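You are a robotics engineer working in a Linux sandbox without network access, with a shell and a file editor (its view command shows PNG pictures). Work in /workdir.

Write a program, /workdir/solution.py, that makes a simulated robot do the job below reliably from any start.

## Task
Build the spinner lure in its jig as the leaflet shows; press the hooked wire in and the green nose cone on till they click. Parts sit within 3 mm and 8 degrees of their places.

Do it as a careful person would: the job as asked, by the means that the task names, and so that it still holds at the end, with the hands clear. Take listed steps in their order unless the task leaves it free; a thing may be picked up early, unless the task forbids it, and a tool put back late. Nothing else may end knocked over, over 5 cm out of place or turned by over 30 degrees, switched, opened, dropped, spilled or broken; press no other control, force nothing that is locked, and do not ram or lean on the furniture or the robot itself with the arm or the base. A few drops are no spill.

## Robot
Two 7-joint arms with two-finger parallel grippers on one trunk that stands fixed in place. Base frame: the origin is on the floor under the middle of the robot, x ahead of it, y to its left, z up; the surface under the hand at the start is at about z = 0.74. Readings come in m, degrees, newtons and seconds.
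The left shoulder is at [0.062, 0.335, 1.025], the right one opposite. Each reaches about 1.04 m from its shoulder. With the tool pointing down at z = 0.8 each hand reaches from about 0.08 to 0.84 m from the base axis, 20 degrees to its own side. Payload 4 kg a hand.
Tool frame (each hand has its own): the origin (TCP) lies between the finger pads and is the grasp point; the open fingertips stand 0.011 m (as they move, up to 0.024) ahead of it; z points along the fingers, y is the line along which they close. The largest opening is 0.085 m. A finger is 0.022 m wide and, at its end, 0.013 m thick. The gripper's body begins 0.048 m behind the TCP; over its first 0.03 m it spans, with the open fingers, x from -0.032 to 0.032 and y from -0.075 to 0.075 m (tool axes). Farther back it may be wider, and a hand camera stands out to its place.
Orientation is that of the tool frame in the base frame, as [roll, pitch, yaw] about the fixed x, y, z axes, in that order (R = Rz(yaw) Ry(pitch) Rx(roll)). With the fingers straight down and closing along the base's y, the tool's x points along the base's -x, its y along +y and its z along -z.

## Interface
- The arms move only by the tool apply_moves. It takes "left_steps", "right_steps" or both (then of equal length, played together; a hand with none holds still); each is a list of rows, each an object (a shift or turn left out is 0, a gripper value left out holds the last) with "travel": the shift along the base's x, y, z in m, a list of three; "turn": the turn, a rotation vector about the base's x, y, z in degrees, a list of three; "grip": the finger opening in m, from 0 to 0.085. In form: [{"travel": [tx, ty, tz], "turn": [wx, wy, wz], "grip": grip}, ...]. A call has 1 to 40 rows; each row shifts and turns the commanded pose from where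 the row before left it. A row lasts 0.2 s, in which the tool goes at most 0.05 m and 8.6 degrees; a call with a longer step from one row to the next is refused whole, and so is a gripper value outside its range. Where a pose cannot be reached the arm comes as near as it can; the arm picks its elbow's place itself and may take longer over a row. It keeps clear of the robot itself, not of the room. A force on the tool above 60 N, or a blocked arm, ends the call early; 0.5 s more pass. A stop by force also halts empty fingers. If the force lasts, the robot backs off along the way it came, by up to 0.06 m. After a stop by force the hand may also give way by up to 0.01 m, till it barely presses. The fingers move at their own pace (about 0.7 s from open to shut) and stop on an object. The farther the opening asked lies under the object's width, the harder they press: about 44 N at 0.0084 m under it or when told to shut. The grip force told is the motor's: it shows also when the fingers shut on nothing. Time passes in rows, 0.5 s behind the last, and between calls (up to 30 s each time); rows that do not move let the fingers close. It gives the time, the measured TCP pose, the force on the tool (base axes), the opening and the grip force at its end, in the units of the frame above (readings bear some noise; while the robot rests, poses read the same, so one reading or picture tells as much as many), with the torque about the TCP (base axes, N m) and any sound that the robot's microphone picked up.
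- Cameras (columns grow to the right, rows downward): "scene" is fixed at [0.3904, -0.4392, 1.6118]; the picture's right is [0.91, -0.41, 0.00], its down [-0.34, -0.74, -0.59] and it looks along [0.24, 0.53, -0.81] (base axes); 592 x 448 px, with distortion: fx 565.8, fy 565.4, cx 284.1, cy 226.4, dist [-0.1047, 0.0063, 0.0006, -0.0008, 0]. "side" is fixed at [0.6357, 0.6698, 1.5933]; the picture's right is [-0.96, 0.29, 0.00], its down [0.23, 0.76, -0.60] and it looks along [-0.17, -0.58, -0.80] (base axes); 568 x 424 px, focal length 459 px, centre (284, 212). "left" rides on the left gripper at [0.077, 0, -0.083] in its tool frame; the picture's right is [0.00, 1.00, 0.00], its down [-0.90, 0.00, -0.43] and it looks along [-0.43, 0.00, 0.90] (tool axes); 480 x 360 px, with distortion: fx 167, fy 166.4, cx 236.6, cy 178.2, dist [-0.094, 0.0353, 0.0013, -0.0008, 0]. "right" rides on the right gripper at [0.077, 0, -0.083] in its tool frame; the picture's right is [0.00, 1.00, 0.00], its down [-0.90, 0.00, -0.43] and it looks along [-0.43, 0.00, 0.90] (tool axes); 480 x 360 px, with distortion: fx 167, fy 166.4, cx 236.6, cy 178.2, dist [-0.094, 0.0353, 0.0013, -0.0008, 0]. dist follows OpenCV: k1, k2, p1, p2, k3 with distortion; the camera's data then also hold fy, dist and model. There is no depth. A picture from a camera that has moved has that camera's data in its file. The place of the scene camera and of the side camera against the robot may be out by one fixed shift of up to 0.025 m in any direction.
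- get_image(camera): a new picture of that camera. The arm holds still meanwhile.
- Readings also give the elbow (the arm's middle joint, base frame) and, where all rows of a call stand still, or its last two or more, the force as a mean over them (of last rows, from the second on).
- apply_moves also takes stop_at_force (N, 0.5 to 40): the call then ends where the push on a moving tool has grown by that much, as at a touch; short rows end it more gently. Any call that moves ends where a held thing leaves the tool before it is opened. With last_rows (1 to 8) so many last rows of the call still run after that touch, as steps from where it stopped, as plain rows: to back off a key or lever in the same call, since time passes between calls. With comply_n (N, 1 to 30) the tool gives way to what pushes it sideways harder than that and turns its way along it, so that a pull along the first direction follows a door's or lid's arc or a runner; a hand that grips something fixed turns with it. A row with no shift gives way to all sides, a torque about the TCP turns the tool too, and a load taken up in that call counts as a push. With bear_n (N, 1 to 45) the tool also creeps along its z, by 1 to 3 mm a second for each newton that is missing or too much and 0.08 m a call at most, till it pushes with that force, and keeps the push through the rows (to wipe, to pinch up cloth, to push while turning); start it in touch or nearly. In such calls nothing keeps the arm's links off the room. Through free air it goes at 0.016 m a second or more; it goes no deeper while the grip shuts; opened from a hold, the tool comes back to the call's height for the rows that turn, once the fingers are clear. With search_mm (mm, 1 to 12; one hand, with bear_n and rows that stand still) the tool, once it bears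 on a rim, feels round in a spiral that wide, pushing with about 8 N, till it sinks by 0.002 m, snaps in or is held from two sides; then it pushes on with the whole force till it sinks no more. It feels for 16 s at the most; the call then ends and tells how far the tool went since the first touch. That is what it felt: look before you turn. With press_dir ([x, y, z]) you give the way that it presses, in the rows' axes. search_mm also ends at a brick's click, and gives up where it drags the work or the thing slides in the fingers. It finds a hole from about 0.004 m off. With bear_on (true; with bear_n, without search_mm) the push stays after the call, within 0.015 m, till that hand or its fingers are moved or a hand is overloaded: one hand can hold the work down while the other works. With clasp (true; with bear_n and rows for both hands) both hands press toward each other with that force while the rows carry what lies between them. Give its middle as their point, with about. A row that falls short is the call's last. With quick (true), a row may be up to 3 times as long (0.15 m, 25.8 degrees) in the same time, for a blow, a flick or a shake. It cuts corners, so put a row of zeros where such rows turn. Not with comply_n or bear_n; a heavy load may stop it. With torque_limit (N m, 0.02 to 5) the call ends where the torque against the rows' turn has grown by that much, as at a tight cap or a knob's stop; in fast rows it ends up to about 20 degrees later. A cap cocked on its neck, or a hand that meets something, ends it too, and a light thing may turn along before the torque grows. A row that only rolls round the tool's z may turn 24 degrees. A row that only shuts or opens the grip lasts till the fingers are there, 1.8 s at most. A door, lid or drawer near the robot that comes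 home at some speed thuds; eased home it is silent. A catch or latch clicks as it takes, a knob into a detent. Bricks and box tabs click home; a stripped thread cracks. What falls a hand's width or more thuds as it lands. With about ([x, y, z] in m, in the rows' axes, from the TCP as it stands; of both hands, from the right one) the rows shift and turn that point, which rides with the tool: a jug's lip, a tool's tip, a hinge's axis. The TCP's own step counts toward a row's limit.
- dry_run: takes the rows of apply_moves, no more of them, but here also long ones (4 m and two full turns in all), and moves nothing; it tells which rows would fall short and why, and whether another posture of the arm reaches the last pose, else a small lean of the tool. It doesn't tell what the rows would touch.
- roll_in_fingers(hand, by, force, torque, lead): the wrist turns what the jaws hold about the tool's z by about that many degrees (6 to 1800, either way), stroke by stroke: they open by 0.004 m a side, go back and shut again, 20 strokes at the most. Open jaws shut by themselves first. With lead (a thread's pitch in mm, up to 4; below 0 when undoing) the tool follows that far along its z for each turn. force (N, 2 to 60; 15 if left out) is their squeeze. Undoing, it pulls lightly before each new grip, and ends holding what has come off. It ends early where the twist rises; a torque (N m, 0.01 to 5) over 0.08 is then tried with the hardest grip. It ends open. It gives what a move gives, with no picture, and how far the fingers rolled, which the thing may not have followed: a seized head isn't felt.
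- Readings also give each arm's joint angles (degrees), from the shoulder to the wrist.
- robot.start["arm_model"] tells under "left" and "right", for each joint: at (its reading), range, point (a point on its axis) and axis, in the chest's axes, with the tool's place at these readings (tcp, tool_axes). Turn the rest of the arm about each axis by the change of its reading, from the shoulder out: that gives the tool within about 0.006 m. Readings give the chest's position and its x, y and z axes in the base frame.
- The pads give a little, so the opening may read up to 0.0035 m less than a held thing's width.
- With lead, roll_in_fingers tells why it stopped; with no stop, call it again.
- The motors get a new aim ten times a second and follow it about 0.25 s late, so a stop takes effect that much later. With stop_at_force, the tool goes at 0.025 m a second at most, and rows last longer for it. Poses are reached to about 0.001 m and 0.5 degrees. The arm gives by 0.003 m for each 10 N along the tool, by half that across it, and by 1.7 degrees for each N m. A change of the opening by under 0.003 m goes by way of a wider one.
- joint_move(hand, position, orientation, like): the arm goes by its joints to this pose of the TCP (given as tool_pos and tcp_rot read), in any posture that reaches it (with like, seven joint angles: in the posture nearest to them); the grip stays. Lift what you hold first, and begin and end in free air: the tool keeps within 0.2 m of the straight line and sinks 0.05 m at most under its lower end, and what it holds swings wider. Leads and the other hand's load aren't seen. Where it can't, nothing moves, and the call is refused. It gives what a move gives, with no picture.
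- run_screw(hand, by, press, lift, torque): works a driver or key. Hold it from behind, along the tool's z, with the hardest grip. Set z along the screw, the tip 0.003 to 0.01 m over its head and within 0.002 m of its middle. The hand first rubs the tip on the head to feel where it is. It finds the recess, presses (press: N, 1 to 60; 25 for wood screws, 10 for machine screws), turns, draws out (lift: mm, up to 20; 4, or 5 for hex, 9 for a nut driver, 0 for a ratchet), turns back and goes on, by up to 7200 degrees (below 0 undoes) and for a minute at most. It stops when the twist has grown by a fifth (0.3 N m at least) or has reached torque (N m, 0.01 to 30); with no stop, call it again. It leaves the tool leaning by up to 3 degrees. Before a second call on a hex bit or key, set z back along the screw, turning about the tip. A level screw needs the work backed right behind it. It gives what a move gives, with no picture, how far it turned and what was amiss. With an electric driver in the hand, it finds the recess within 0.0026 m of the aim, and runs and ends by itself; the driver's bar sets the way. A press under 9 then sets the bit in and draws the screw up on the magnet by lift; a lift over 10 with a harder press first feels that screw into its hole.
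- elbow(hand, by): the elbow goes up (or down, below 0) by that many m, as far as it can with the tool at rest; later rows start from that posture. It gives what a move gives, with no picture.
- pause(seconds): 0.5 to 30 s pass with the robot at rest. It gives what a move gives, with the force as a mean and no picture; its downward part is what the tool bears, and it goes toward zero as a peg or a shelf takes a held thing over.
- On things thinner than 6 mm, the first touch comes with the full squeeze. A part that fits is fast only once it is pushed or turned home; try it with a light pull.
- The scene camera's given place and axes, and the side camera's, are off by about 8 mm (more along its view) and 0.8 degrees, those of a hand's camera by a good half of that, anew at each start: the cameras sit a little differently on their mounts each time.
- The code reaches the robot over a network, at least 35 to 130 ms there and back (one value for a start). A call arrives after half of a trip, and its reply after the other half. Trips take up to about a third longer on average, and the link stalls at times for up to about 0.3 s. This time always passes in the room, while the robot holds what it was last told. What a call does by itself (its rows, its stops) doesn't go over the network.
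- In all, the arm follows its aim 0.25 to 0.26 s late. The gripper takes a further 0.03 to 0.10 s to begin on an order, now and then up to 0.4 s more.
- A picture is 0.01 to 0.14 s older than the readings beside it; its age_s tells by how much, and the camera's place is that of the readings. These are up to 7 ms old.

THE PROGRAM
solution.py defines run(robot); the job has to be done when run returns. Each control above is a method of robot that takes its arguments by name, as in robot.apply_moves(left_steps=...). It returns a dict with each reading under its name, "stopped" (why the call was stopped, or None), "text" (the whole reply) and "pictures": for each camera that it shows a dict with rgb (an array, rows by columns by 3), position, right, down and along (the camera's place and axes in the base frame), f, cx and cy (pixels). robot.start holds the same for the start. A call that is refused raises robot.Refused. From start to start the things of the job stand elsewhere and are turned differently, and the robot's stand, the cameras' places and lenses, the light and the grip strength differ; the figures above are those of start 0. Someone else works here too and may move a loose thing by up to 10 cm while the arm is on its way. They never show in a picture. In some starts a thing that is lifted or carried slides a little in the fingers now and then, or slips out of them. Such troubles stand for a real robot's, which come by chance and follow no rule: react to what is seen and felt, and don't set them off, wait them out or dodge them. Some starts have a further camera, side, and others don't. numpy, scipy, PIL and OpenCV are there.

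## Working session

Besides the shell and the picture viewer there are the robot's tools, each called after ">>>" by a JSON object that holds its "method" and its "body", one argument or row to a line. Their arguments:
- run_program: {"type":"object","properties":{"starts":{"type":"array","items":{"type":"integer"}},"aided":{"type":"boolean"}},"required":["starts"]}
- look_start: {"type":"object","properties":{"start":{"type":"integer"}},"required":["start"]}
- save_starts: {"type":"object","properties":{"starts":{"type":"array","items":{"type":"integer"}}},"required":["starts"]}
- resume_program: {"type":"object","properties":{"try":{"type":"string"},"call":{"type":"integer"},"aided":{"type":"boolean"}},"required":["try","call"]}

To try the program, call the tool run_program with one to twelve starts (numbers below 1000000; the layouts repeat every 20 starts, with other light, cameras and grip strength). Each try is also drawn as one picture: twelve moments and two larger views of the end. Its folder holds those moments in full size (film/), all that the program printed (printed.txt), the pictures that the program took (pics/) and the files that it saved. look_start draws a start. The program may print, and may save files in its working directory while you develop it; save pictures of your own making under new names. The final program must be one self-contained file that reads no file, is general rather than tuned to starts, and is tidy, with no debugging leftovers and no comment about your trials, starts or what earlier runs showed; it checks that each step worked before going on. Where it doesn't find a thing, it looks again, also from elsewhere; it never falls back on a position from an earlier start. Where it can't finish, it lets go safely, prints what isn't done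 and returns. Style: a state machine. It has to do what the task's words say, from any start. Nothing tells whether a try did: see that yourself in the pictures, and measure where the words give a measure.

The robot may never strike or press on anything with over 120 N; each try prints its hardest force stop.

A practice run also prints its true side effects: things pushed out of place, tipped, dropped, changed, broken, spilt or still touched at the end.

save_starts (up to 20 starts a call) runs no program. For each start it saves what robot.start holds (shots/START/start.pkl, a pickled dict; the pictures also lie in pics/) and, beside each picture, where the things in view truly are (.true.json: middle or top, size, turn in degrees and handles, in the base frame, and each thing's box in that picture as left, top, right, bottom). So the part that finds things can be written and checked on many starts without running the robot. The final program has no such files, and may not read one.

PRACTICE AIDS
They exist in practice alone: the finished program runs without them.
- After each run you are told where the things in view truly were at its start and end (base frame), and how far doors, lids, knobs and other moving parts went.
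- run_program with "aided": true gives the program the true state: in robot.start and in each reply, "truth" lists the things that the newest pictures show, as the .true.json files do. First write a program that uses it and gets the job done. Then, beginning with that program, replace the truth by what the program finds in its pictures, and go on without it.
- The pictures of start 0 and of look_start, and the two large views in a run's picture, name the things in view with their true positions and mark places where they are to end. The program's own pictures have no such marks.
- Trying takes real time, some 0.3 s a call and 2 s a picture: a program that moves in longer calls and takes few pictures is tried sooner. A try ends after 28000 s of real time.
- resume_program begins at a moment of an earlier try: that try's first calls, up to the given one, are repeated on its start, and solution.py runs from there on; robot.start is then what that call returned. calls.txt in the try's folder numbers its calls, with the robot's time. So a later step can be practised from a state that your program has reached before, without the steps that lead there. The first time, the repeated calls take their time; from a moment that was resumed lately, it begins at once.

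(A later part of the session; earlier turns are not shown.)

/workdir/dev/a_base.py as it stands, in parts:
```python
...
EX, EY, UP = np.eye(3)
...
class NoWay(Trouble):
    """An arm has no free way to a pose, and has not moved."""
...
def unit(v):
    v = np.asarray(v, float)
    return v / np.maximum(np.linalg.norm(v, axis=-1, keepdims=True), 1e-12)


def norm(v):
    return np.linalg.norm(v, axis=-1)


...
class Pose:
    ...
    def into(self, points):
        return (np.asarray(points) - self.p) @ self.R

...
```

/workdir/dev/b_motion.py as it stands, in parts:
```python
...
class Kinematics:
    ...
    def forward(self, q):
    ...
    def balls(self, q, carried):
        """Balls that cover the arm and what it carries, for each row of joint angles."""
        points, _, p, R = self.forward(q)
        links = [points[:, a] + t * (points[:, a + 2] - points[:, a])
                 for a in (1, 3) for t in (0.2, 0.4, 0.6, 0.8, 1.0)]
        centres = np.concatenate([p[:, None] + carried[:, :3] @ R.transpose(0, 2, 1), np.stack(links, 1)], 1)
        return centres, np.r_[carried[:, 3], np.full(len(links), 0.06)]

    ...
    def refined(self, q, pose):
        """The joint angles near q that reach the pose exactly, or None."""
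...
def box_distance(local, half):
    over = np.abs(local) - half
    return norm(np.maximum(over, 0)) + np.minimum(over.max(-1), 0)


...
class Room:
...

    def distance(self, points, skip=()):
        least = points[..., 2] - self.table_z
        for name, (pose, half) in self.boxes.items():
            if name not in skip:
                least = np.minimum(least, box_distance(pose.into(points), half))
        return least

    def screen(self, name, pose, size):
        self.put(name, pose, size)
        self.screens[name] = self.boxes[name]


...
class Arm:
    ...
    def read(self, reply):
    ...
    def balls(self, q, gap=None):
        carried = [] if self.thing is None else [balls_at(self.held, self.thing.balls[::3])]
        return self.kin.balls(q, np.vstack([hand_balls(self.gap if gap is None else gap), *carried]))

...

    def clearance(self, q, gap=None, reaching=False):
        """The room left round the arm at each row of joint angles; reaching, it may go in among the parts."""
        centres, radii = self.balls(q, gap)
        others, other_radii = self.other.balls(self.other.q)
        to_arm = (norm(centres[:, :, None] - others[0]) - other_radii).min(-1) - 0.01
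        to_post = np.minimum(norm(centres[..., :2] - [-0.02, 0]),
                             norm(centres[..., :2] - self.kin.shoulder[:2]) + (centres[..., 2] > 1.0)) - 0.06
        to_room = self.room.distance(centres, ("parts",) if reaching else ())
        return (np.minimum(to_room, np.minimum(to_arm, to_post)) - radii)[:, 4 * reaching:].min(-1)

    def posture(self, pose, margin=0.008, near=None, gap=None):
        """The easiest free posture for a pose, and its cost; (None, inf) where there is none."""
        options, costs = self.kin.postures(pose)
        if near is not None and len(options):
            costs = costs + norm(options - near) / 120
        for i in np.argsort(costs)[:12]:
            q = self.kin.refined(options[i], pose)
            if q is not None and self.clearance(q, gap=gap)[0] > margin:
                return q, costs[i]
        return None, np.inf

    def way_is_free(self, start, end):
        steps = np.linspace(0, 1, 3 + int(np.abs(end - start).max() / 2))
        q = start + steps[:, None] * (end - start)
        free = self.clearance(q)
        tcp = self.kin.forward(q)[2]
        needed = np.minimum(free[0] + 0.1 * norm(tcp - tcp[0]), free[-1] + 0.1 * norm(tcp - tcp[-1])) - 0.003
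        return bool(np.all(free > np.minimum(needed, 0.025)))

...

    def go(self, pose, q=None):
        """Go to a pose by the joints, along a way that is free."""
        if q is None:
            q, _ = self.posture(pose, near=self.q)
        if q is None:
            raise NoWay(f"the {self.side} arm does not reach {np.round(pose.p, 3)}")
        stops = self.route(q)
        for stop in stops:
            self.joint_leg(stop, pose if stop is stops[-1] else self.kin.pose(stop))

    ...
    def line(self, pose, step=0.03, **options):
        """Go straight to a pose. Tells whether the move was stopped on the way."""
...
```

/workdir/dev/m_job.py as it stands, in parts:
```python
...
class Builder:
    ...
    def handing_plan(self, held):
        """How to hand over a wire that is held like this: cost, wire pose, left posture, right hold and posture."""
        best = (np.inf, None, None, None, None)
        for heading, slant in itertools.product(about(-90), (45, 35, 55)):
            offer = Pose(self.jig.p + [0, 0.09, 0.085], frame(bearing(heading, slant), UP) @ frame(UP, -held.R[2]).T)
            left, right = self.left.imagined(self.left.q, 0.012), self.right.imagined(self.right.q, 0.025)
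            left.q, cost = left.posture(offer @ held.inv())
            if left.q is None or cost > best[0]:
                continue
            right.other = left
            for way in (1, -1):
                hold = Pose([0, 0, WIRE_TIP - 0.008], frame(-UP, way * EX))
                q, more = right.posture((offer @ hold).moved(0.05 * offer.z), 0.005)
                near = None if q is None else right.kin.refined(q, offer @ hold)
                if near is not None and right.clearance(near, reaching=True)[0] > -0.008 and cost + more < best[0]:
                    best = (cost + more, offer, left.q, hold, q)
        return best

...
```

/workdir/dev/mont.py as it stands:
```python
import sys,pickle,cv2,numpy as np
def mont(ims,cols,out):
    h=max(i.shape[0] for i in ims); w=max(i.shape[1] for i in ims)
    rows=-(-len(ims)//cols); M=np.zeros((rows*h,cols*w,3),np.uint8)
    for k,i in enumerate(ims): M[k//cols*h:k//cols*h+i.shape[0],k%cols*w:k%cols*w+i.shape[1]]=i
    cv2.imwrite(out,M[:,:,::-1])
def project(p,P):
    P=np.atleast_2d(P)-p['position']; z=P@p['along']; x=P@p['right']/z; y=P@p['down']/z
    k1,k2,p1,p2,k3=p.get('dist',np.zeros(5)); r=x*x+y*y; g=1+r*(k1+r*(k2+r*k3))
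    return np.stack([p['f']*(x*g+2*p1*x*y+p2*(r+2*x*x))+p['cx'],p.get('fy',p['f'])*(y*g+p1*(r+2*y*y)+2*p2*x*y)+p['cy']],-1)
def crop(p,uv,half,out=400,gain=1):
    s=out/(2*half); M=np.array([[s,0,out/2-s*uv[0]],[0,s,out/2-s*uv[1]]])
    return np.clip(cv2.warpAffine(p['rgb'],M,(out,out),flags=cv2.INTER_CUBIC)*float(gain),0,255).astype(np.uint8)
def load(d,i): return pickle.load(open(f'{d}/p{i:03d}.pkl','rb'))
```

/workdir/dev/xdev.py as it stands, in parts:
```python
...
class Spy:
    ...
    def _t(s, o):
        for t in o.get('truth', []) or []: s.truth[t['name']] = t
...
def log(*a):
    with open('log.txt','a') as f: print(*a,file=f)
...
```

```bash
cd /workdir/dev; cat k_grasp.py l_things.py xjob.py off.py
```

```text
# --------------------------------------------------------------------- grasps

def finger_points(gap):
    """Points in the tool frame on the ends of both fingers."""
    return np.array([[x, side * (gap / 2 + y), tip_reach(gap) - z] for side in (-1, 1)
                     for x in (-0.011, -0.004, 0.004, 0.011)
                     for y, z in ((0, 0), (0.005, 0), (0.01, 0), (0.013, 0.004), (0.013, 0.02), (0, 0.02), (0.016, 0.035))])


def hand_room(pose, gaps, balls):
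    """How far the hand stays from some balls, at these openings."""
    if len(balls) == 0:
        return np.inf
    local, least = pose.into(balls[:, :3])[:, None], np.inf
    for gap in gaps:
        middles, half = finger_boxes(gap)
        rest = hand_balls(gap)[4:]
        distances = np.hstack([box_distance(local - middles, half), norm(local - rest[:, :3]) - rest[:, 3]])
        least = min(least, (distances.min(1) - balls[:, 3]).min())
    return least


class Grasp:
    """A way to take a thing: the tool's pose, the opening to come with and the width that is gripped."""

    def __init__(self, pose, opening, width, cost):
        self.pose, self.opening, self.width, self.cost = pose, opening, width, cost
        self.above, self.q = pose.moved(0.05 * UP), None


def pinch(room, others, point, axes, width, deepest, cost=0.0, corner=False):
    """A list with the best grasp of a point with these tool axes, empty where the fingers have no room.

    The point comes as deep between the pads as the ground allows: from their ends or, for a
    leaning tool, from their lower corners. others are balls that the hand should keep clear of.
    """
    grasps = []
    for spare in (0.016, 0.011, 0.007):
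        gaps = np.linspace(width, width + spare, 3)
        depths = np.arange(deepest, 0.0012, -0.0004)
        places = point - np.column_stack([(depths - 0.011) * corner, 0 * depths, tip_reach(width) - depths]) @ axes.T
        fingers = np.vstack([finger_points(gap) for gap in gaps]) @ axes.T
        clear = room.distance(places[:, None] + fingers, ("parts",)).min(1) > 0.8 * MM
        if clear.any():
            pose, depth = Pose(places[clear.argmax()], axes), depths[clear.argmax()]
            free = min(hand_room(pose, gaps, others), 0.004)
            grasps.append(Grasp(pose, width + spare, width, cost + 10 * np.clip(1 - depth / 0.0045, 0, 1) ** 2
                                + 6 * (1 - free / 0.004) ** 2 + 120 * (0.016 - spare)))
    return sorted(grasps, key=lambda grasp: grasp.cost)[:1]


def reachable(arm, grasps, limit, onward=lambda grasp: 0.0):
    """The cheapest grasp that the arm reaches, or None; onward tells the cost of what has to follow it."""
    best, least = None, np.inf
    for grasp in sorted(grasps, key=lambda grasp: grasp.cost):
        if grasp.cost > min(least - 0.3, limit):
            break
        grasp.q, cost = arm.posture(grasp.above, 0.002, gap=grasp.opening)
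        if grasp.q is None or grasp.cost + cost > least:
            continue
        low = arm.kin.refined(grasp.q, grasp.pose)
        if low is None or arm.clearance(low, grasp.opening, reaching=True)[0] < 0.001:
            continue
        cost += grasp.cost + onward(grasp)
        if cost < least:
            best, least = grasp, cost
    return best


# ------------------------------------------------------------ the lure's things
# Each can be found in pictures, fitted near a guess (lying or held), and grasped.

ALL_ROUND = range(-180, 180, 20)


class Wire:
    name, balls = "hooked wire", WIRE_BALLS

    def find(self, views, ground):
        pose, score = find_wire(views, ground)
        return pose if score > 0.35 else None

    def inspect(self, arm, guess, ground):
        """Close pictures of the thing where it lies."""
        points = guess.out([[0.005, 0, 0.02], [0, 0, WIRE_TIP], [BEND, 0, WIRE_FOOT], [2 * BEND, 0, 0]])
        along = heading_of(guess.z)
        views = arm.look_at(points, (0.16, 0.2), ALL_ROUND, (0, 15))
        return views + arm.look_at(points, (0.17, 0.21), [along + side + off for off in (0, -25, 25) for side in (90, -90)],
                                   (40, 30))

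    def fit(self, views, guess, ground):
        pose, score = fit_wire(views, guess, 0.003, (2, 2, 8))
        return pose if score > 0.4 else None

    def fit_held(self, views, guess, tool=None):
        """The pose near a close guess. The pads of a tool that holds the wire keep it in their plane."""
        if tool is None:
            pose, score = fit_wire(views, guess, 0.003, (2, 2, 4))
        else:
            pads, endwise = np.abs(tool.y @ guess.R), abs(tool.z @ guess.z) > 0.7
            pose, score = fit_wire(views, guess, 0.004 - 0.0032 * pads, (*(0.6 + 2.4 * pads[:2]), 15 if endwise else 1))
        return pose if score > 0.3 else None

    def gripped(self, held):
        """The pose in the tool frame that the shutting fingers bring the thing to."""
        return Pose(held.p * [1, 0, 1], swing(held.z, held.z * [1, 0, 1]) @ held.R)

    def unrest(self, axes):
        """How many degrees these axes are from those that the thing should be laid down with."""
        return np.degrees(np.arcsin(np.abs(axes[2]))) @ [0.3, 0, 1]

    def grasps(self, room, pose, others):
        """Grasps from above on the collar or the shaft."""
        down = unit(-UP + pose.z * pose.z[2])
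        hook = balls_at(pose, WIRE_BALLS[WIRE_BALLS[:, 0] > 0.004] - [0, 0, 0, 0.002])
        return [grasp for along in (0.005, 0.022, -0.022, 0.03, 0.04, 0.05, 0.06) for way in (1, -1)
                for grasp in pinch(room, np.vstack([others, hook]), pose.out([0, 0, along]), frame(down, way * pose.z),
                                   2 * (COLLAR_RADIUS if abs(along) < 0.015 else WIRE_RADIUS), 0.008, 15 * abs(along))]

    rough_grasps = grasps


class Part:
    """A part that is threaded on: rings (height, radius) of its shape and its grip height in mm, and its colour."""

    reversible, keyed, bored_through = False, False, True

    def __init__(self, name, rings, grip, tint=None, hues=None):
        self.name, self.tint, self.hues = name, tint, hues
        heights, self.radii = np.array(rings).T * MM
        self.half = heights[-1] / 2
        self.levels, self.grip = heights - self.half, grip * MM - self.half
        self.width = 2 * self.radii.max()
        self.reach = np.hypot(self.levels, self.radii).max()
        self.balls = np.array([[*level(a)[:2] * (r - 0.004), np.clip(z, 0.003 - self.half, self.half - 0.003), 0.004]
                               for z in np.linspace(-self.half, self.half, 5) for a in range(0, 360, 36)
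                               for r in [np.interp(z * 0.85, self.levels, self.radii)]])

    def tinted(self, rgb):
        """Above 0 where the picture has this part's colour."""
        return rgb @ np.array(self.tint, np.float32)

    def coloured(self, rgb):
        smooth = blur(rgb, 0.6)
        hue = (cv2.cvtColor(smooth, cv2.COLOR_RGB2HSV)[..., 0] + 60) % 360 - 60
        return (self.tinted(smooth) > 1.5) & (hue > self.hues[0]) & (hue < self.hues[1])

    def patches(self, rgb):
        mask = cv2.morphologyEx(self.coloured(rgb).astype(np.uint8), cv2.MORPH_CLOSE, np.ones((3, 3)))
        return ndimage.label(ndimage.binary_fill_holes(mask))[0]

    def extent(self, slopes):
        """How far the part reaches along directions whose parts along its bore are given."""
        slopes = np.asarray(slopes)[..., None]
        return (self.levels * slopes + self.radii * np.sqrt(np.clip(1 - slopes ** 2, 0, 1))).max(-1)

    def find(self, views, ground):
        rivals = [part for part in PARTS if part.tint == self.tint == YELLOWISH and part is not self]
        return next((pose for pose, share in find_round(views, self, ground)
                     if share > 0.5 and all(fit_round(views, rival, pose, 0.01)[1] < share for rival in rivals)), None)

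    def inspect(self, arm, guess, ground):
        views = arm.look_at(guess.p, (0.14, 0.17), ALL_ROUND, (38, 28))
        views += arm.look_at(guess.p, (0.14, 0.16, 0.19), ALL_ROUND, (0, 12), (32, 20, 5))
        pose = self.fit(views, guess, ground)
        if pose is not None and angle(pose.z, UP) > 12:
            ways = (180, 0) if abs(pose.z[2]) < 0.4 else (180 * (pose.z[2] > 0),)
            views += arm.look_at(pose.p, (0.14, 0.17),
                                 [heading_of(pose.z) + way + off for off in (0, -30, 30) for way in ways], (42, 28))
        return views

    def fit(self, views, guess, ground):
        pose, share = fit_round(views, self, guess, 0.004)
        return self.resting(pose, ground) if share > 0.65 else None

    def resting(self, pose, ground):
        """The pose, set right onto the table or the board where it about stands on one."""
        foot = pose.p[2] - self.half
        error = foot - ground.under(foot)
        return pose.moved(-error * UP) if abs(error) < 0.003 and abs(pose.z[2]) > 0.999 else pose

    def fit_held(self, views, guess, tool=None):
        slack = np.array([0.003, 0.003, 0.001 * len(views)])
        pose, share = fit_round(views, self, guess, slack, 12 / len(views) ** 2)
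        return pose if share > 0.5 else None

    def gripped(self, held):
        flip = turn(EX, 180 * (self.reversible and held.z[2] > 0))
        return Pose(held.p - held.out([0, 0, self.grip]) * EY, held.R @ flip)

    def unrest(self, axes):
        return angle(axes[:, 2] * (np.sign(axes[2, 2]) if self.reversible else 1), UP)

    def holds(self):
        """Headings in the part's frame from which the fingers may come, with the width and a cost for each."""
        return [(heading, self.width, 0) for heading in range(0, 360, 15)]

    def grasps(self, room, pose, others):
        """Grasps from which the part can be threaded: the fingers lean against its bore and end above its foot."""
        grasps = []
        for end in [pose, pose @ Pose([0, 0, 0], turn(EX, 180))][:1 + self.reversible]:
            for (heading, width, cost), tilt in itertools.product(self.holds(), (38, 50, 62)):
                axes = end.R @ leaning(heading, tilt)
                if axes[2, 2] < -0.4 and abs(axes[2, 1]) < 0.45:
                    deepest = min((self.grip + self.half - 0.0009) / bearing(0, tilt).sum(), 0.008)
                    grasps += pinch(room, others, end.out([0, 0, self.grip]), axes, width, deepest,
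                                    cost + (tilt - 38) / 12 + 6 * abs(axes[2, 1]), corner=True)
        return grasps

    def rough_grasps(self, room, pose, others):
        """Grasps that do to carry the part to a better place."""
        return [grasp for heading in range(0, 360, 15) for tilt in (0, 25)
                for slope in [level(heading + 90) @ pose.z]
                for grasp in pinch(room, others, pose.p, leaning(heading, tilt),
                                   self.extent(slope) + self.extent(-slope), 0.008, 8 * abs(slope), corner=tilt > 0)]


class Bead(Part):
    reversible = True

    def __init__(self, name, diameter, height, tint, hues):
        rings = [(z + height / 2, np.sqrt(diameter ** 2 / 4 - z * z)) for z in np.linspace(-height / 2, height / 2, 11)]
        super().__init__(name, rings, height / 2, tint, hues)


class Cone(Part):
    keyed, bored_through = True, False

    def fit(self, views, guess, ground):
        pose = super().fit(views, guess, ground)
        return pose and fit_eye(views, pose, self.half)

    def fit_held(self, views, guess, tool=None):
        pose = super().fit_held(views, guess)
        return pose and fit_eye(views, pose, self.half)


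class Propeller(Part):
    reversible, keyed = True, True

    def __init__(self):
        super().__init__("propeller", [(0, HUB_RADIUS / MM), (2 * HUB_HALF / MM, HUB_RADIUS / MM)], HUB_HALF / MM)
        self.balls = np.vstack([self.balls, np.column_stack([BLADE_POINTS, np.full(len(BLADE_POINTS), 0.001)])])

    def find(self, views, ground):
        pose, score = find_propeller(views, ground)
        return pose if score > 0.28 else None

    def fit(self, views, guess, ground):
        pose, score = max((fit_propeller(views, guess @ Pose([0, 0, 0], turn(EX, roll))) for roll in (0, -20, 20)),
                          key=lambda result: result[1])
        if angle(pose.z, UP) < 11:
            pose = Pose(pose.p, swing(pose.z, UP) @ pose.R)
        return self.resting(pose, ground) if score > 0.33 else None

    def fit_held(self, views, guess, tool=None):
        pose, score = fit_propeller(views, guess, np.array([0.002, 0.001, 0.0007]), 3, 3)
        if angle(pose.z, guess.z) < 8:
            pose = Pose(pose.p, swing(pose.z, guess.z) @ pose.R)
        return pose if score > 0.22 else None

    def holds(self):
        return [(0, self.width, 0), (180, self.width, 0), (90, 2 * BLADE_TIP, 2), (270, 2 * BLADE_TIP, 2)]

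    def rough_grasps(self, room, pose, others):
        """Grasps across a blade, the steeper the better."""
        grasps = []
        for side in (-1, 1):
            slope = abs((pose.R @ turn(EX, side * BLADE_PITCH))[2, 1])
            for way in (0, 180):
                grasps += pinch(room, others, pose.out([side * 0.021, 0, 0]), leaning(heading_of(pose.x) + way, 0),
                                0.002 + 0.016 * np.sqrt(1 - slope ** 2), 0.008, 2 - 2 * slope)
        return grasps


REDDISH, YELLOWISH, GREENISH = (0.8, -1.25, 0), (0.2, 0.27, -1), (-0.85, 1, -0.4)
WIRE = Wire()
PARTS = [
    Part("orange skirt", [(0, 13.2), (3, 13.2), (10, 11.8), (18, 9.6), (26, 7.2)], 7, REDDISH, (12, 31)),
    Part("brass body", [(0, 7.6), (4, 8.9), (9, 9.4), (15, 9.1), (22, 7.9), (28, 6.0)], 11, YELLOWISH, (29, 65)),
    Bead("red bead", 18, 15, REDDISH, (-25, 12)),
    Propeller(),
    Bead("yellow bead", 16, 13, YELLOWISH, (33, 65)),
    Cone("nose cone", [(0, 7.2), (11, 7.3), (15, 6.3), (18, 4.9), (21, 3.0)], 7, GREENISH, (80, 170)),
]


TRUTHNAME={WIRE:'hooked wire',**dict(zip(PARTS,NAMES))}
THINGS=[WIRE,*PARTS]
def terr(spy,thing,P):
    T=spy.truth; n=TRUTHNAME[thing]
    if P is None: return 'None'
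    if n not in T: return str(np.round(P.p*1000))+' tilt %.0f'%angle(P.z,UP)
    if thing is WIRE: return wire_error(P,T[n])
    if n=='lure propeller': return prop_error(P,T)
    e=part_error(P,T,n)
    if n=='nose cone': e+=' yaw %.0f'%((heading_of(P.x)-T[n]['yaw']+90)%180-90)
    return e
def pk(o):
    if isinstance(o,Pose): return ('Pose',o.p,o.R)
    if any(o is t for t in THINGS): return ('Thing',[o is t for t in THINGS].index(True))
    if isinstance(o,dict): return ('dict',[(pk(k),pk(v)) for k,v in o.items()])
    if isinstance(o,(list,tuple)): return ('list',[pk(v) for v in o])
    if isinstance(o,set): return ('set',[pk(v) for v in o])
    if isinstance(o,Ground): return ('Ground',dict(o.__dict__))
    return ('raw',o)
def unpk(o):
    k=o[0]
    if k=='Pose': return Pose(o[1],o[2])
    if k=='Thing': return THINGS[o[1]]
    if k=='dict': return {unpk(a):unpk(b) for a,b in o[1]}
    if k=='list': return [unpk(v) for v in o[1]]
    if k=='set': return {unpk(v) for v in o[1]}
    if k=='Ground': g=Ground.__new__(Ground); g.__dict__.update(o[1]); return g
    return o[1]
SKIP=('room','arms','left','right','views')
def snapshot(b,name,spy):
    S={'state':name,'b':pk({k:v for k,v in b.__dict__.items() if k not in SKIP}),'room':pk([b.room.boxes,b.room.screens]),
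       'arms':[pk({k:getattr(a,k) for k in('thing','held','width','lens','aim')}) for a in b.arms],'truth':spy.truth}
    pickle.dump(S,open('s%04d.pkl'%spy.calls,'wb'))
STATES=['find_workplace','calibrate_hands','locate','search','pick','set_aside','hand_over','insert','thread','slide_down','press_cone','tamp_cone','turn_propeller','check','next_thing','recover','give_up','finish','fetch_jig','review']
def instrument(spy):
    T=spy.truth
    def wrap(cls,name,after=None,before=None):
        if not hasattr(cls,name): return
        f=getattr(cls,name)
        def g(self,*a,**k):
            if before: before(self,*a,**k)
            r=f(self,*a,**k)
            if after: after(self,r,*a,**k)
            return r
        g.__name__=name; setattr(cls,name,g)
    def wrapstate(name):
        if not hasattr(Builder,name): return
        f=getattr(Builder,name)
        def g(self):
            spy.tag=name+':'+(self.thing.name if self.todo else ''); snapshot(self,name,spy)
            log('%s c%d p%d t%.0f cpu%.0f'%(spy.tag,spy.calls,spy.n,spy.last['time'],_time.process_time()))
            try: return f(self)
            except Trouble as e: log('  !!',e); raise
        g.__name__=name; setattr(Builder,name,g)
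    for s in STATES: wrapstate(s)
    def fw(b,r):
        if 'lure jig' in T: log('  board',flat_error(b.board,truth_board(T)),'jig',flat_error(b.jig,truth_jig(T)),'leaflets',[np.round(p.p,2) for p,_ in b.room.screens.values()])
    wrap(Builder,'find_workplace',fw)
    def ch(b,r):
        if 'lure jig' in T: log('  board',flat_error(b.board,truth_board(T)),'holder',np.round(truth_board(T).into(b.room.boxes['holder'][0].p),3),[len(v) for v in b.views.values()])
    wrap(Builder,'calibrate_hands',ch)
    wrap(Builder,'note_places',lambda b,r,views,things:log('  places(%d)'%len(views),' | '.join(t.name[:4]+' '+terr(spy,t,b.places.get(t)) for t in things)))
    wrap(Builder,'locate',lambda b,r:log('  at',terr(spy,b.thing,b.places.get(b.thing)),r.__name__))
    def tk(b,g):
        P=b.places[b.thing]; log('  grasp cost %.1f open %.0f/%.0f head %.0f tilt %.0f'%(g.cost,g.opening*1000,g.width*1000,heading_of(g.pose.x),angle(g.pose.z,-UP)),np.round(g.pose.into(P.p)*1000,1))
    wrap(Builder,'take',None,tk)
    wrap(Builder,'refit_load',lambda b,r,arm,views:log('  load(%d)'%len(views),terr(spy,arm.thing,r),'moved',np.round((arm.held.p-spy.held.p)*1000,1),np.round(turn_between(spy.held.R,arm.held.R)),'gap %.1f'%(arm.gap*1000)),lambda b,arm,views:setattr(spy,'held',arm.held))
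    wrap(Builder,'refit_jig',lambda b,r,views:'lure jig' in T and log('  jig(%d)'%len(views),flat_error(b.jig,truth_jig(T))))
    wrap(Builder,'refit_wire',lambda b,r,views:log('  shaft',terr(spy,WIRE,b.wire)))
    def ln(a,r,pose,step=.03,**k):
        if r or a.reply.get('heard'): log('   ',a.side[0],'stop' if r else '',a.reply.get('heard') or '','short %.1f'%(1000*norm(pose.p-a.pose.p)),'F',a.force,'load',None if a.thing is None else np.round(a.load.p*1000,1),(a.reply['stopped'] or '')[8:90] if 'force on the tool changed' not in (a.reply['stopped'] or '') else '')
    wrap(Arm,'line',ln)
    wrap(Arm,'look_at',lambda a,r,*x,**k:r or log('    no view',a.side,np.round(np.atleast_2d(x[0])[0],3),list(x[2])[:3]))
    wrap(Builder,'press',lambda b,r,arm,most:log('  pressed',r,np.round(arm.load.p*1000,1),arm.reply[arm.side+'_grasp_force']))
    wrap(Builder,'seated',lambda b,r,part,views:log('  seated',terr(spy,part,r),r and np.round((b.wire@seat_of(part)).into(r.p)*1000,1)))
    def nt(b):
        n=TRUTHNAME[b.thing]
        if n in T: log('  TRUE',T[n]['centre'],T[n]['yaw'],T[n]['tilt'],'jig',T['lure jig']['centre'][:2],T['lure jig']['yaw'])
    wrap(Builder,'next_thing',None,nt)
RESUME=None
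def run(robot):
    import traceback
    if RESUME:
        d='/workdir/runs/%s/'%RESUME[0]; S=pickle.load(open(d+'s%04d.pkl'%RESUME[1],'rb')); s=pickle.load(open(d+'start.pkl','rb'))
        r=robot.pause(seconds=.5); st=dict(s); st.update(r); st['truth']=list(S['truth'].values()); robot.start=st
    pickle.dump({k:v for k,v in robot.start.items() if k!='truth'},open('start.pkl','wb'))
    spy=Spy(robot); instrument(spy); b=Builder(spy)
    if RESUME:
        spy.calls=RESUME[1]+1; b.__dict__.update(unpk(S['b'])); b.room.boxes,b.room.screens=unpk(S['room'])
        for a,A in zip(b.arms,S['arms']):
            a.__dict__.update(unpk(A)); g=a.gap; a.gap=WIDEST; a.open_view=View(s['pictures'][a.side],a); a.gap=g
        b.find_workplace=getattr(b,RESUME[2] if len(RESUME)>2 else S['state'])
    try: b.run()
    except Exception: log(traceback.format_exc()); raise
    log('END t%.0f calls %d pics %d'%(spy.last['time'],spy.calls,spy.n),{k:(v[0],round(v[1])) for k,v in spy.wall.items()})
import pickle,glob,os,sys,time; sys.path.insert(0,"/workdir/dev")
from mont import mont
import mont as M
for f in sorted(glob.glob('/workdir/dev/[a-w]_*.py'))+['/workdir/dev/xdev.py']: exec(compile(open(f).read(),f,'exec'))
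class FakeArm:
    def __init__(s,side): s.side=side; s.lens=LENS; s.other=s; s.oth=None; s.room=Room(.74)
    def shape(s): return s.oth
def read_pose(r,o): return Pose(r[o+'_tool_pos'],Rotation.from_euler('xyz',r[o+'_tcp_rot'],degrees=True).as_matrix())
def views(d,idx=None,arms=None):
    d=glob.glob('/workdir/runs/'+d+'*')[0]
    arms=arms or {s:FakeArm(s) for s in ('left','right')}; out=[]
    fs=sorted(glob.glob(d+'/p[0-9]*.pkl'))
    for i,f in enumerate(fs):
        if idx is not None and i not in idx: continue
        p=pickle.load(open(f,'rb')); a=arms.get(p['cam'])
        if a is not None:
            r=p['read']; a.pose=Pose(r[a.side+'_tool_pos'],Rotation.from_euler('xyz',r[a.side+'_tcp_rot'],degrees=True).as_matrix()); a.gap=r[a.side+'_finger_gap']
            o='left' if a.side=='right' else 'right'; hb=hand_balls(r[o+'_finger_gap']); mi,ha=finger_boxes(r[o+'_finger_gap']); a.oth=(balls_at(read_pose(r,o),hb[4:]),[(read_pose(r,o)@Pose(m),ha+.0012) for m in mi])
        v=View(p,a); v.tag=p['tag']; v.truth=p['truth']; v.cam=p['cam']; v.read=p['read']; v.i=i; v.age=p.get('age_s'); out.append(v)
    return out
def crop(v,P,half,out=300,gain=None,pts=(),img=None):
    "half in metres round P"
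    uv=v.project(np.array(P,float)); hp=half*v.focal[0]/max(v.camera.into(np.array(P,float))[2],0.02)
    s=out/(2*hp); A=np.array([[s,0,out/2-s*uv[0]],[0,s,out/2-s*uv[1]]])
    im=cv2.warpAffine(v.rgb if img is None else img,A,(out,out),flags=cv2.INTER_CUBIC)
    if gain is None: gain=150/max(np.percentile(v.rgb.max(-1),70),30)
    im=np.ascontiguousarray(np.clip(im*gain,0,255).astype(np.uint8))
    if im.ndim==2: im=np.dstack([im]*3).copy()
    for k,Q in enumerate(pts):
        Q=np.atleast_2d(Q); q=v.project(Q) if Q.shape[1]==3 else Q
        for a in q*s+A[:,2]:
            if np.all(np.abs(a)<1e4): cv2.circle(im,(int(a[0]*16),int(a[1]*16)),12,[(255,0,255),(0,255,255),(0,255,0),(255,255,0)][k%4],-1,cv2.LINE_AA,4)
    return im
def data(d):
    "views of a run, with lenses calibrated on the board (cached)"
    V=views(d); p=glob.glob('/workdir/runs/'+d+'*')[0]+'/lens.pkl'
    if os.path.exists(p): C=pickle.load(open(p,'rb'))
    else:
        C={}; t=V[-1].truth['lure parts board']
        for s in ('left','right'):
            W=[v for v in V if v.cam==s and v.tag in('start','rcal','survey')]
            top,mad=calibrate(W[0].arm,W,Pose([*t['centre'][:2],.749],turn(UP,t['yaw']+90)))
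            C[s]=(W[0].arm.lens.p,W[0].arm.lens.R); print(d,s,'mad %.3f'%mad)
        pickle.dump(C,open(p,'wb'))
    for v in V:
        if v.arm:
            v.arm.lens=Pose(*C[v.cam])
            if 'lure leaflet' in V[-1].truth and not v.arm.room.screens: leaflet_box(v.arm.room,'leaflet',truth_leaflet(V[-1].truth))
    return V
RUNS=[os.path.basename(d) for d in sorted(glob.glob('/workdir/runs/007*'))]
import json
def shot(n):
    s=pickle.load(open('/workdir/shots/%d/start.pkl'%n,'rb')); T={}
    for f in glob.glob('/workdir/shots/%d/pics/*.true.json'%n):
        for t in json.load(open(f))['things']: T[t['name']]=t
    class Rb: start=s
    room=Room(.74); L,R=Arm(Rb,'left',room),Arm(Rb,'right',room); L.other,R.other=R,L
    L.view,R.view=View(s['pictures']['left'],L),View(s['pictures']['right'],R)
    return s,T,room,L,R
exec(open('/workdir/dev/xjob.py').read())
def job(d):
    "views of a Builder run with its lenses and room"
    V=views(d); dd=glob.glob('/workdir/runs/'+d+'*')[0]; S=pickle.load(open(sorted(glob.glob(dd+'/s0*.pkl'))[-1],'rb'))
    for v in V:
        v.arm.lens=unpk(S['arms'][v.cam=='right'])['lens']; v.arm.room.boxes,v.arm.room.screens=unpk(S['room'])
    return V
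def snap(d,c): return pickle.load(open(glob.glob('/workdir/runs/'+d+'*')[0]+'/s%04d.pkl'%c,'rb'))
class FakeRobot:
    class Refused(Exception): pass
    def __init__(s,start): s.start=start; s.r=dict(start); s.r['stopped']=None; s.moves=[]
    def joint_move(s,hand,position,like,orientation):
        print('   jm',hand,np.round(position,3),np.round(like)); s.r=dict(s.r); s.r[hand+'_tool_pos']=position; s.r[hand+'_tcp_rot']=orientation; s.r[hand+'_joint angles']=like; return s.r
    def apply_moves(s,**k): print('   rows',k); return s.r
    def get_image(s,camera): return s.start
def builder(d,c,read=None):
    "a Builder at snapshot c of a run, with the arms at the readings given"
    dd=glob.glob('/workdir/runs/'+d+'*')[0]; s=pickle.load(open(dd+'/start.pkl','rb')); S=snap(d,c)
    if read is None and 'read' in S: read=S['read']
    b=Builder(FakeRobot({**s,**(read or {})})); b.__dict__.update(unpk(S['b'])); b.room.boxes,b.room.screens=unpk(S['room'])
    for a,A in zip(b.arms,S['arms']):
        a.__dict__.update(unpk(A)); g=a.gap; a.gap=WIDEST; a.open_view=View(s['pictures'][a.side],a); a.gap=g
    return b,S['truth']
```

```bash
cd /workdir/dev; cat xdev.py; cat build.sh; ls /workdir/runs | tr '\n' ' '
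```

```text
import pickle, os, time as _time
np.set_printoptions(precision=4, suppress=True, linewidth=200)
class Spy:
    "records calls, pictures and truth"
    def __init__(s, robot, verbose=False):
        s._r = robot; s.start = robot.start; s.Refused = robot.Refused; s.truth = {}; s.n = 0; s.verbose = verbose; s.tag=''
        s._t(robot.start); s.last = robot.start; s.wall={}; s.calls=0
    def _t(s, o):
        for t in o.get('truth', []) or []: s.truth[t['name']] = t
    def __getattr__(s, name):
        f = getattr(s._r, name)
        def g(**k):
            t0=_time.time(); s.calls+=1; o = f(**k); s._t(o); w=s.wall.setdefault(name,[0,0]); w[0]+=1; w[1]+=_time.time()-t0
            if 'left_tool_pos' in o: s.last = o
            if name == 'get_image':
                p = dict(o['pictures'][k['camera']]); p['cam'] = k['camera']; p['tag'] = s.tag
                p['read'] = {a: v for a, v in s.last.items() if a not in ('pictures', 'arm_model', 'text', 'truth')}
                p['truth'] = dict(s.truth)
                pickle.dump(p, open('p%03d.pkl' % s.n, 'wb')); s.n += 1
            return o
        return g
def setup(robot):
    spy = Spy(robot); room = Room(0.74)
    L, R = Arm(spy, 'left', room), Arm(spy, 'right', room); L.other, R.other = R, L
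    return spy, room, L, R
def truth_room(spy, room):
    T = spy.truth
    if 'lure leaflet' in T:
        t = T['lure leaflet']; f = level(t['yaw'] + 90); b = np.array([*t['centre'][:2], 0.74]) - f * 0.0965
        Rl = turn(UP, t['yaw'] + 90) @ turn(EY, 28)
        room.put('leaflet', Pose(b + Rl @ [0.1, 0, 0.15], Rl), [0.2, 0.44, 0.32])
    t = T['lure jig']; room.put('jig', Pose(t['centre'], turn(UP, t['yaw'])), t['size'])
    t = T['lure parts board']; b = Pose([*t['centre'][:2], 0.7445], turn(UP, t['yaw'])); room.put('board', b, [.32,.22,.009])
    room.put('holder', b @ Pose([-.105,.055,.02]), [.05,.025,.04])
def eye_pose(target, dist, heading, tilt, off=0):
    R = leaning(heading, tilt)
    d = R @ LENS.R @ np.array([0, -np.sin(np.radians(off)), np.cos(np.radians(off))])
    return Pose(np.array(target) - d * dist - R @ LENS.p, R)
def log(*a):
    with open('log.txt','a') as f: print(*a,file=f)
def best_view(a,target,dist,headings,tilts,off=5):
    C=[]
    for hd in headings:
        for t in tilts:
            P=eye_pose(target,dist,hd,t,off); q,c=a.posture(P,near=a.q,margin=0.012)
            if q is not None: C.append((c,hd,t,P,q))
    if not C: log('no view',target,headings,tilts); return None
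    c,hd,t,P,q=min(C,key=lambda z:z[0]); a.go(P,q); log(a.side,a.robot.tag,hd,t,'%.1f'%c,np.round(q),a.reply['time']); return a.look()
def truth_wire(t):
    s=level(t['yaw']); d=level(t['yaw']-90)*np.sin(np.radians(t['tilt']))+UP*np.cos(np.radians(t['tilt']))
    R=frame(d,s); return Pose(np.array(t['centre'])-R@[.011,0,.027],R)
def wire_error(W,t):
    return '%s dir %.1f tilt %.1f roll %.0f'%(np.round((W.out([.011,0,.027])-t['centre'])*1000,1),(heading_of(W.x)-t['yaw']+180)%360-180,angle(W.z,UP)-t['tilt'],np.degrees(np.arcsin(W.x[2])))
def truth_board(T):
    t=T['lure parts board']; return Pose([*t['centre'][:2],.749],turn(UP,t['yaw']+90))
NAMES=['lure skirt','brass lure body','red bead','lure propeller','yellow bead','nose cone']
def truth_balls(T,skip=()):
    B=[]
    for n in NAMES:
        if n in skip or n not in T: continue
        t=T[n]; c=np.array(t['centre'])
        if 'prop' in n: B+=[[*(c+level(t['yaw'])*u),.0075] for u in (-.021,-.01,0,.01,.021)]
        else: B+=[[*(c+UP*u),t['size'][0]/2] for u in np.array([-1,1])*max(0,t['size'][2]-t['size'][0])/2]
    return np.array(B)
def state(a,what):
    r=a.reply; log('%-14s t %.1f'%(what,r['time']),a.side[0],'p',np.round(a.pose.p*1000,1),'aim-p',np.round((a.aim.p-a.pose.p)*1000,1),'F',a.force,'T',r[a.side+'_wrist_torque'],'gap %.1f'%(a.gap*1000),r[a.side+'_grasp_force'],r['stopped'] or '',{k:v for k,v in r.items() if not k.startswith(('left','right','chest')) and k not in('text','time','stopped','truth','pictures')} or '')
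def prelude(robot):
    spy, room, L, R = setup(robot)
    spy.tag='start'; VL,VR=[L.look()],[R.look()]
    truth_room(spy, room); room.put('parts',Pose([.5,.1,.74]),[.7,.8,.07])
    B = np.array(spy.truth['lure parts board']['centre']); B[2]=0.745
    spy.tag='rcal'
    if L.pose.p[1]<B[1]+0.2: L.go(Pose([0.38,B[1]+0.25,1.08],L.pose.R))
    VR+=[best_view(R,B+[0,-.13,0],.24,[150,120],[15,5],10),best_view(R,B+[0,-.10,0],.22,[90,75],[50,45],10),best_view(R,B+[0,-.15,0],.22,[30,45,60],[25,15],10)]
    R.go(Pose([0.36,B[1]-0.62,0.98],leaning(70,20)))
    truth_room(spy, room)
    spy.tag='survey'
    for dy in (0.13,0.0,-0.15): VL.append(best_view(L,B+[0,dy,0],.26,[-90,-80,-100],[25,20],18))
    VL+=[best_view(L,B+[0,-.08,0],.26,[-20,-30],[45,35,25,15],10),best_view(L,B+[0,.08,0],.24,[30,10,-10],[10,0,20],15)]
    VL,VR=[v for v in VL if v],[v for v in VR if v]
    calibrate(R,VR,truth_board(spy.truth)); top,_=calibrate(L,VL,truth_board(spy.truth))
    return spy,room,L,R,VL,Ground(top,.74)
def resumed(robot,run):
    s=pickle.load(open('/workdir/runs/007_start22/start.pkl','rb')) if not os.path.exists('/workdir/runs/%s/start.pkl'%run) else pickle.load(open('/workdir/runs/%s/start.pkl'%run,'rb'))
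    log([k for k in robot.start])
    r=robot.pause(seconds=.5); st=dict(s); st.update(r); st['truth']=s['truth']+list(r.get('truth') or []); robot.start=st
    spy,room,L,R=setup(robot); C=pickle.load(open('/workdir/runs/%s/lens.pkl'%run,'rb')); pickle.dump(C,open('lens.pkl','wb'))
    L.lens,R.lens=Pose(*C['left']),Pose(*C['right']); L.look(); R.look()
    truth_room(spy, room); room.put('parts',Pose([.5,.1,.74]),[.7,.8,.07])
    return spy,room,L,R
BYNAME=dict(zip(NAMES,PARTS))
def truth_part(T,n):
    t=T[n]; c=np.array(t['centre'])
    if n=='nose cone' and t['tilt']<10: c=c-.003*UP
    return c
def part_error(P,T,n):
    return '%s tilt %.0f/%d'%(np.round((P.p-truth_part(T,n))*1000,1),angle(P.z,UP),T[n]['tilt'])
def truth_jig(T):
    t=T['lure jig']; return Pose([*t['centre'][:2],.792],turn(UP,t['yaw']+90))
def truth_leaflet(T):
    t=T['lure leaflet']; return Pose(np.array([*t['centre'][:2],.74])-level(t['yaw']+90)*.0965,turn(UP,t['yaw']+90))
def flat_error(P,Q):
    return 'None' if P is None else '%s %.1f'%(np.round(Q.into(P.p)*1000,1),(heading_of(P.x)-heading_of(Q.x)+90)%180-90)
def leaflet_box(room,name,P):
    room.screen(name,P@Pose(LEAFLET_LEAN@(LEAFLET_SIZE*[.5,0,.5]),LEAFLET_LEAN),LEAFLET_SIZE+.012)
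def prop_error(P,T):
    t=T['lure propeller']; return '%s yaw %.0f tilt %.0f/%d'%(np.round((P.p-t['centre'])*1000,1),(heading_of(P.x)-t['yaw']+90)%180-90,angle(P.z,UP),t['tilt'])
cd /workdir/dev; cat [a-w]_*.py "$@" > ../solution.py; python3 -m py_compile ../solution.py
002_start10 003_start10 004_start10 005_start10 005_start17 006_start11 006_start5 006_start8 006_start9 007_start20 007_start22 007_start23 007_start25 007_start27 007_start28 007_start29 007_start31 007_start34 007_start36 007_start38 007_start39 008_start22 008_start25 008_start39 009_start22 010_start22 011_start20 011_start22 012_start20 012_start21 012_start22 012_start23 012_start24 012_start26 
```

```bash
cd /workdir/runs; grep -A3 -h "^slide_down" 012_start2[0-3]/log.txt | grep -v "^--" | grep -v "^check\|^next" | cut -c1-150 | head -60
```

```text
slide_down:orange skirt c131 p27 t254 cpu31
    l stop  short 88.5 F [ 0.  -0.4 -0.9] load [ 510.3 -101.2  926.3] 
  seated [-0.8 -1.  -1.4] tilt 0/0 [ 0.3 -0.2 -1.4]
slide_down:brass body c191 p41 t339 cpu36
  seated [ 0.5 -0.9 -0.7] tilt 9/0 [ 1.4 -0.  -0.7]
  TRUE [0.51, -0.102, 0.864] -23.0 0 jig [0.51, -0.115] -90.0
slide_down:red bead c234 p49 t406 cpu38
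  seated [-0.3  0.2 -1. ] tilt 0/180 [ 0.1 -0.9 -0.5]
  TRUE [0.51, -0.102, 0.886] -134.0 180 jig [0.51, -0.115] -90.0
slide_down:propeller c270 p56 t465 cpu40
  seated [ 0.1  0.5 -0.7] yaw -2 tilt 0/0 [-0.4 -0.1 -0.7]
  TRUE [0.51, -0.102, 0.9] -90.0 0 jig [0.51, -0.115] -90.0
slide_down:orange skirt c131 p26 t245 cpu29
    l stop  short 98.5 F [0.1 1.3 0.1] load [ 360.9 -152.4  935.8] 
  seated [-0.1 -0.4 -1. ] tilt 7/0 [ 0.3 -0.8 -1. ]
slide_down:brass body c175 p33 t305 cpu32
    l stop  short 42.3 F [0.3 0.1 0. ] load [ 361.  -152.7  907.3] 
  seated [-0.7 -0.4 -0.5] tilt 0/0 [-0.7 -0.1 -0.6]
slide_down:red bead c224 p42 t379 cpu35
  seated [ 0.3 -0.5 -0.2] tilt 0/0 [ 0.3 -0.1  0.3]
  TRUE [0.36, -0.152, 0.886] 74.0 0 jig [0.36, -0.165] -90.0
slide_down:propeller c302 p53 t501 cpu42
  seated [-0.6  0.8 -0.1] yaw -0 tilt 0/0 [-1.2 -0.1 -0.2]
  TRUE [0.361, -0.152, 0.9] 85.0 0 jig [0.36, -0.165] -90.0
slide_down:orange skirt c131 p27 t253 cpu30
    l stop  short 98.4 F [-0.7  0.4  0.8] load [ 510.5 -252.1  936.9] 
  seated [-1.1 -0.2 -0.5] tilt 0/0 [ 0.6 -1.  -0.5]
slide_down:brass body c174 p35 t316 cpu32
  seated [-0.7 -0.8  0.3] tilt 8/0 [0.  0.5 0.3]
  TRUE [0.511, -0.251, 0.864] 176.0 0 jig [0.51, -0.265] -90.0
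slide_down:red bead c229 p46 t394 cpu35
  seated [-0.  -0.2  0.3] tilt 0/0 [-0.1 -0.   0.8]
  TRUE [0.51, -0.251, 0.886] -49.0 0 jig [0.51, -0.265] -90.0
slide_down:propeller c268 p54 t446 cpu37
    l stop  short 24.7 F [2.6 2.6 1.5] load [ 510.8 -251.9  926.7] 
  seated [0.4 0.4 1.3] yaw -1 tilt 0/0 [-1.1  0.5  1.3]
```

```bash
cd /workdir/dev; cp -r /workdir/dev /workdir/dev_ctx3; python3 - <<'EOF'
import re
s=open('b_motion.py').read()
old=s[s.index("    def distance(self, points, skip=()):"):s.index("    def screen(self, name")]
new='''    def distances(self, points, skip=()):
        """How far points are from the table and from each box."""
        return [points[..., 2] - self.table_z] + [box_distance(pose.into(points), half)
                                                  for name, (pose, half) in self.boxes.items() if name not in skip]

    def distance(self, points, skip=()):
        return np.min(self.distances(points, skip), 0)

'''
s=s.replace(old,new)
old=s[s.index("    def clearance(self, q"):s.index("    def posture(self")]
new='''    def clearances(self, q, gap=None, reaching=False):
        """The room left to each obstacle at each row of joint angles; reaching, the hand may go among the parts."""
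        centres, radii = self.balls(q, gap)
        others, other_radii = self.other.balls(self.other.q)
        to_arm = (norm(centres[:, :, None] - others[0]) - other_radii).min(-1) - 0.01
        to_post = np.minimum(norm(centres[..., :2] - [-0.02, 0]),
                             norm(centres[..., :2] - self.kin.shoulder[:2]) + (centres[..., 2] > 1.0)) - 0.06
        to_room = self.room.distances(centres, ("parts",) if reaching else ())
        return (np.stack([to_arm, to_post, *to_room], 1) - radii)[..., 4 * reaching:].min(-1)

    def clearance(self, q, gap=None, reaching=False):
        return self.clearances(q, gap, reaching).min()

'''
s=s.replace(old,new)
s=s.replace("self.clearance(q, gap=gap)[0] > margin","self.clearance(q, gap) > margin")
old=s[s.index("    def way_is_free(self"):s.index("    def go(self, pose")]
new='''    def is_free(self, stops, widest):
        """Whether a way keeps its distance from all things, and (seen from above) within a width of the straight line."""
        q = np.vstack([np.linspace(a, b, 3 + int(np.abs(b - a).max() / 2)) for a, b in zip([self.q, *stops], stops)])
        tcp = self.kin.forward(q)[2]
        if norm((tcp[:, None] - np.linspace(tcp[0], tcp[-1], 20))[..., :2]).min(1).max() > widest:
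            return False
        free, needed = self.clearances(q), 0.025
        for end in (0, -1):
            far = norm(tcp - tcp[end])[:, None]
            needed = np.minimum(needed, free[end] + 0.1 * far + np.clip(-free[end], 0, 0.5 * far) - 0.003)
        return bool(np.all(free > needed))

    def detours(self, goal):
        """Lists of joint angles to pass through on the way to a goal, the plainest first."""
        start, end = self.kin.pose(self.q).p, self.kin.pose(goal).p

        def via(share, rise, back):
            q, place = self.q + share * (goal - self.q), start + share * (end - start)
            axes, inward = self.kin.pose(q).R, unit((self.kin.shoulder - place) * [1, 1, 0]) * (self.thing is None)
            return self.kin.refined(q, Pose(place + rise * (UP + 0.4 * inward) - back * axes[:, 2], axes))

        yield []
        for room in (0, 0.04, 0.08, 0.14, 0.22):
            for shares in ([0.5], [0], [1], [0, 1], [0.25, 0.5, 0.75], [0, 0.25, 0.5, 0.75, 1]):
                for back in (0, room):
                    yield [via(share, room - back, back) for share in shares]
        random = np.random.default_rng(0)
        for rise, back in ((0.08, 0), (0, 0.08)):
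            first, last = ([] if q is None else [q] for q in (via(0, rise, back), via(1, rise, back)))
            for _ in range(80):
                q = self.q + random.uniform(0.2, 0.8) * (goal - self.q) + random.normal(0, 25, 7)
                q = np.clip(q, self.kin.low + 15, self.kin.high - 15)
                if self.clearance(q) > 0.03:
                    yield [*first, q, *last]

    def route(self, goal):
        """Joint angles to pass through on a free way to the goal. A load is not swung wide if that can be helped."""
        for widest in (np.inf,) if self.thing is None else (0.05, np.inf):
            for stops in self.detours(goal):
                if all(q is not None for q in stops) and self.is_free([*stops, goal], widest):
                    return [*stops, goal]
        raise NoWay(f"the {self.side} arm has no free way")

'''
s=s.replace(old,new)
open('b_motion.py','w').write(s)
s=open('k_grasp.py').read()
s=s.replace("reaching=True)[0] < 0.001","reaching=True) < 0.001")
open('k_grasp.py','w').write(s)
s=open('m_job.py').read()
s=s.replace("reaching=True)[0] >","reaching=True) >")
open('m_job.py','w').write(s)
s=open('xdev.py').read()
s=s.replace("t0=_time.time(); s.calls+=1; o = f(**k); s._t(o);","""t0=_time.time()
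            try: o = f(**k)
            except s.Refused as e: log('    REFUSED',name,k.get('hand'),str(e)[:100]); raise
            s.calls+=1; s._t(o);""")
open('xdev.py','w').write(s)
s=open('xjob.py').read()
s=s.replace("'truth':spy.truth}","'truth':spy.truth,\n       'read':{a:v for a,v in spy.last.items() if a not in('pictures','arm_model','text','truth')},'n':spy.n}")
open('xjob.py','w').write(s)
EOF
grep -n "clearance(" *.py | grep -v "^e[0-9]"; tail -5 /workdir/runs/012_start24/calls.txt; cat /workdir/runs/012_start24/log.txt | cut -c1-200 | head -30
```

```text
b_motion.py:231:    def clearance(self, q, gap=None, reaching=False):
b_motion.py:241:            if q is not None and self.clearance(q, gap) > margin:
b_motion.py:277:                if self.clearance(q) > 0.03:
k_grasp.py:62:        if low is None or arm.clearance(low, grasp.opening, reaching=True) < 0.001:
m_job.py:390:                if near is not None and right.clearance(near, reaching=True) > -0.008 and cost + more < best[0]:
m_job.py:484:            if cost < 5 and low is not None and arm.imagined(low, arm.gap).clearance(low, reaching=True) > 0.002:
183 349.9 s joint_move
184 350.0 s get_image
185 355.1 s joint_move
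186 357.3 s joint_move
187 359.2 s apply_moves
find_workplace:hooked wire c0 p0 t0 cpu1
  board [-5.  0.  0.] 0.0 jig [-0.2 -1.9  0. ] -1.3 leaflets [array([0.85, 0.03, 0.83]), array([ 0.81, -0.74,  0.83])]
calibrate_hands:hooked wire c6 p4 t8 cpu8
  places(5) hook [-101.1 -516.6   -8.8] dir -64.0 tilt 12.3 roll -3 | oran [-0.1  0.3 -0.5] tilt 0/0 | bras [-0. -0.  1.] tilt 0/0 | red  [-0.1  0.3  1.7] tilt 0/0 | prop [0.5 0.7 1.3] yaw -3 tilt 4/0
  board [-0.   0.2  0. ] -0.0 holder [0.055 0.105 0.017] [7, 5]
locate:hooked wire c26 p12 t51 cpu24
  at [-101.1 -516.6   -8.8] dir -64.0 tilt 12.3 roll -3 search
search:hooked wire c32 p14 t80 cpu25
  places(3) hook None
  places(5) hook [-239.5    7.     1.4] dir 130.3 tilt 5.7 roll -5 | oran [-0.6  0.3  0.3] tilt 0/0 | bras [0.2 0.5 2.1] tilt 0/0 | red  [-0.2  0.6  2.8] tilt 0/0 | prop [1.8 0.2 3.7] yaw 3 tilt 4/0 |
locate:hooked wire c51 p22 t121 cpu41
  at [-239.5    7.     1.4] dir 130.3 tilt 5.7 roll -5 search
search:hooked wire c56 p24 t144 cpu41
    no view left [0.277 0.3   0.74 ] [-20, -45, 5]
  places(2) hook [34.6 23.8 -1.7] dir -106.8 tilt 12.4 roll 7
locate:hooked wire c60 p26 t153 cpu44
  at [34.6 23.8 -1.7] dir -106.8 tilt 12.4 roll 7 search
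search:hooked wire c66 p28 t168 cpu45
  places(3) hook [ 0.1 -0.2 -0.1] dir -0.4 tilt -0.6 roll -3
locate:hooked wire c72 p31 t178 cpu47
  at [ 0.6 -0.2  0.8] dir 0.5 tilt -1.4 roll 1 pick
pick:hooked wire c77 p33 t186 cpu48
  grasp cost 1.6 open 14/3 head 154 tilt 7 [-60.    0.   19.9]
    l stop  short 1.8 F [0.1 0.3 0.9] load None 
  !! the fingers met something over the hooked wire
recover:hooked wire c85 p34 t198 cpu48
locate:hooked wire c88 p34 t202 cpu48
  at [ 0.5 -0.2  0.9] dir 0.5 tilt -1.5 roll 2 pick
pick:hooked wire c94 p36 t210 cpu49
  grasp cost 1.6 open 14/3 head 154 tilt 7 [-60.   -0.   19.9]
```

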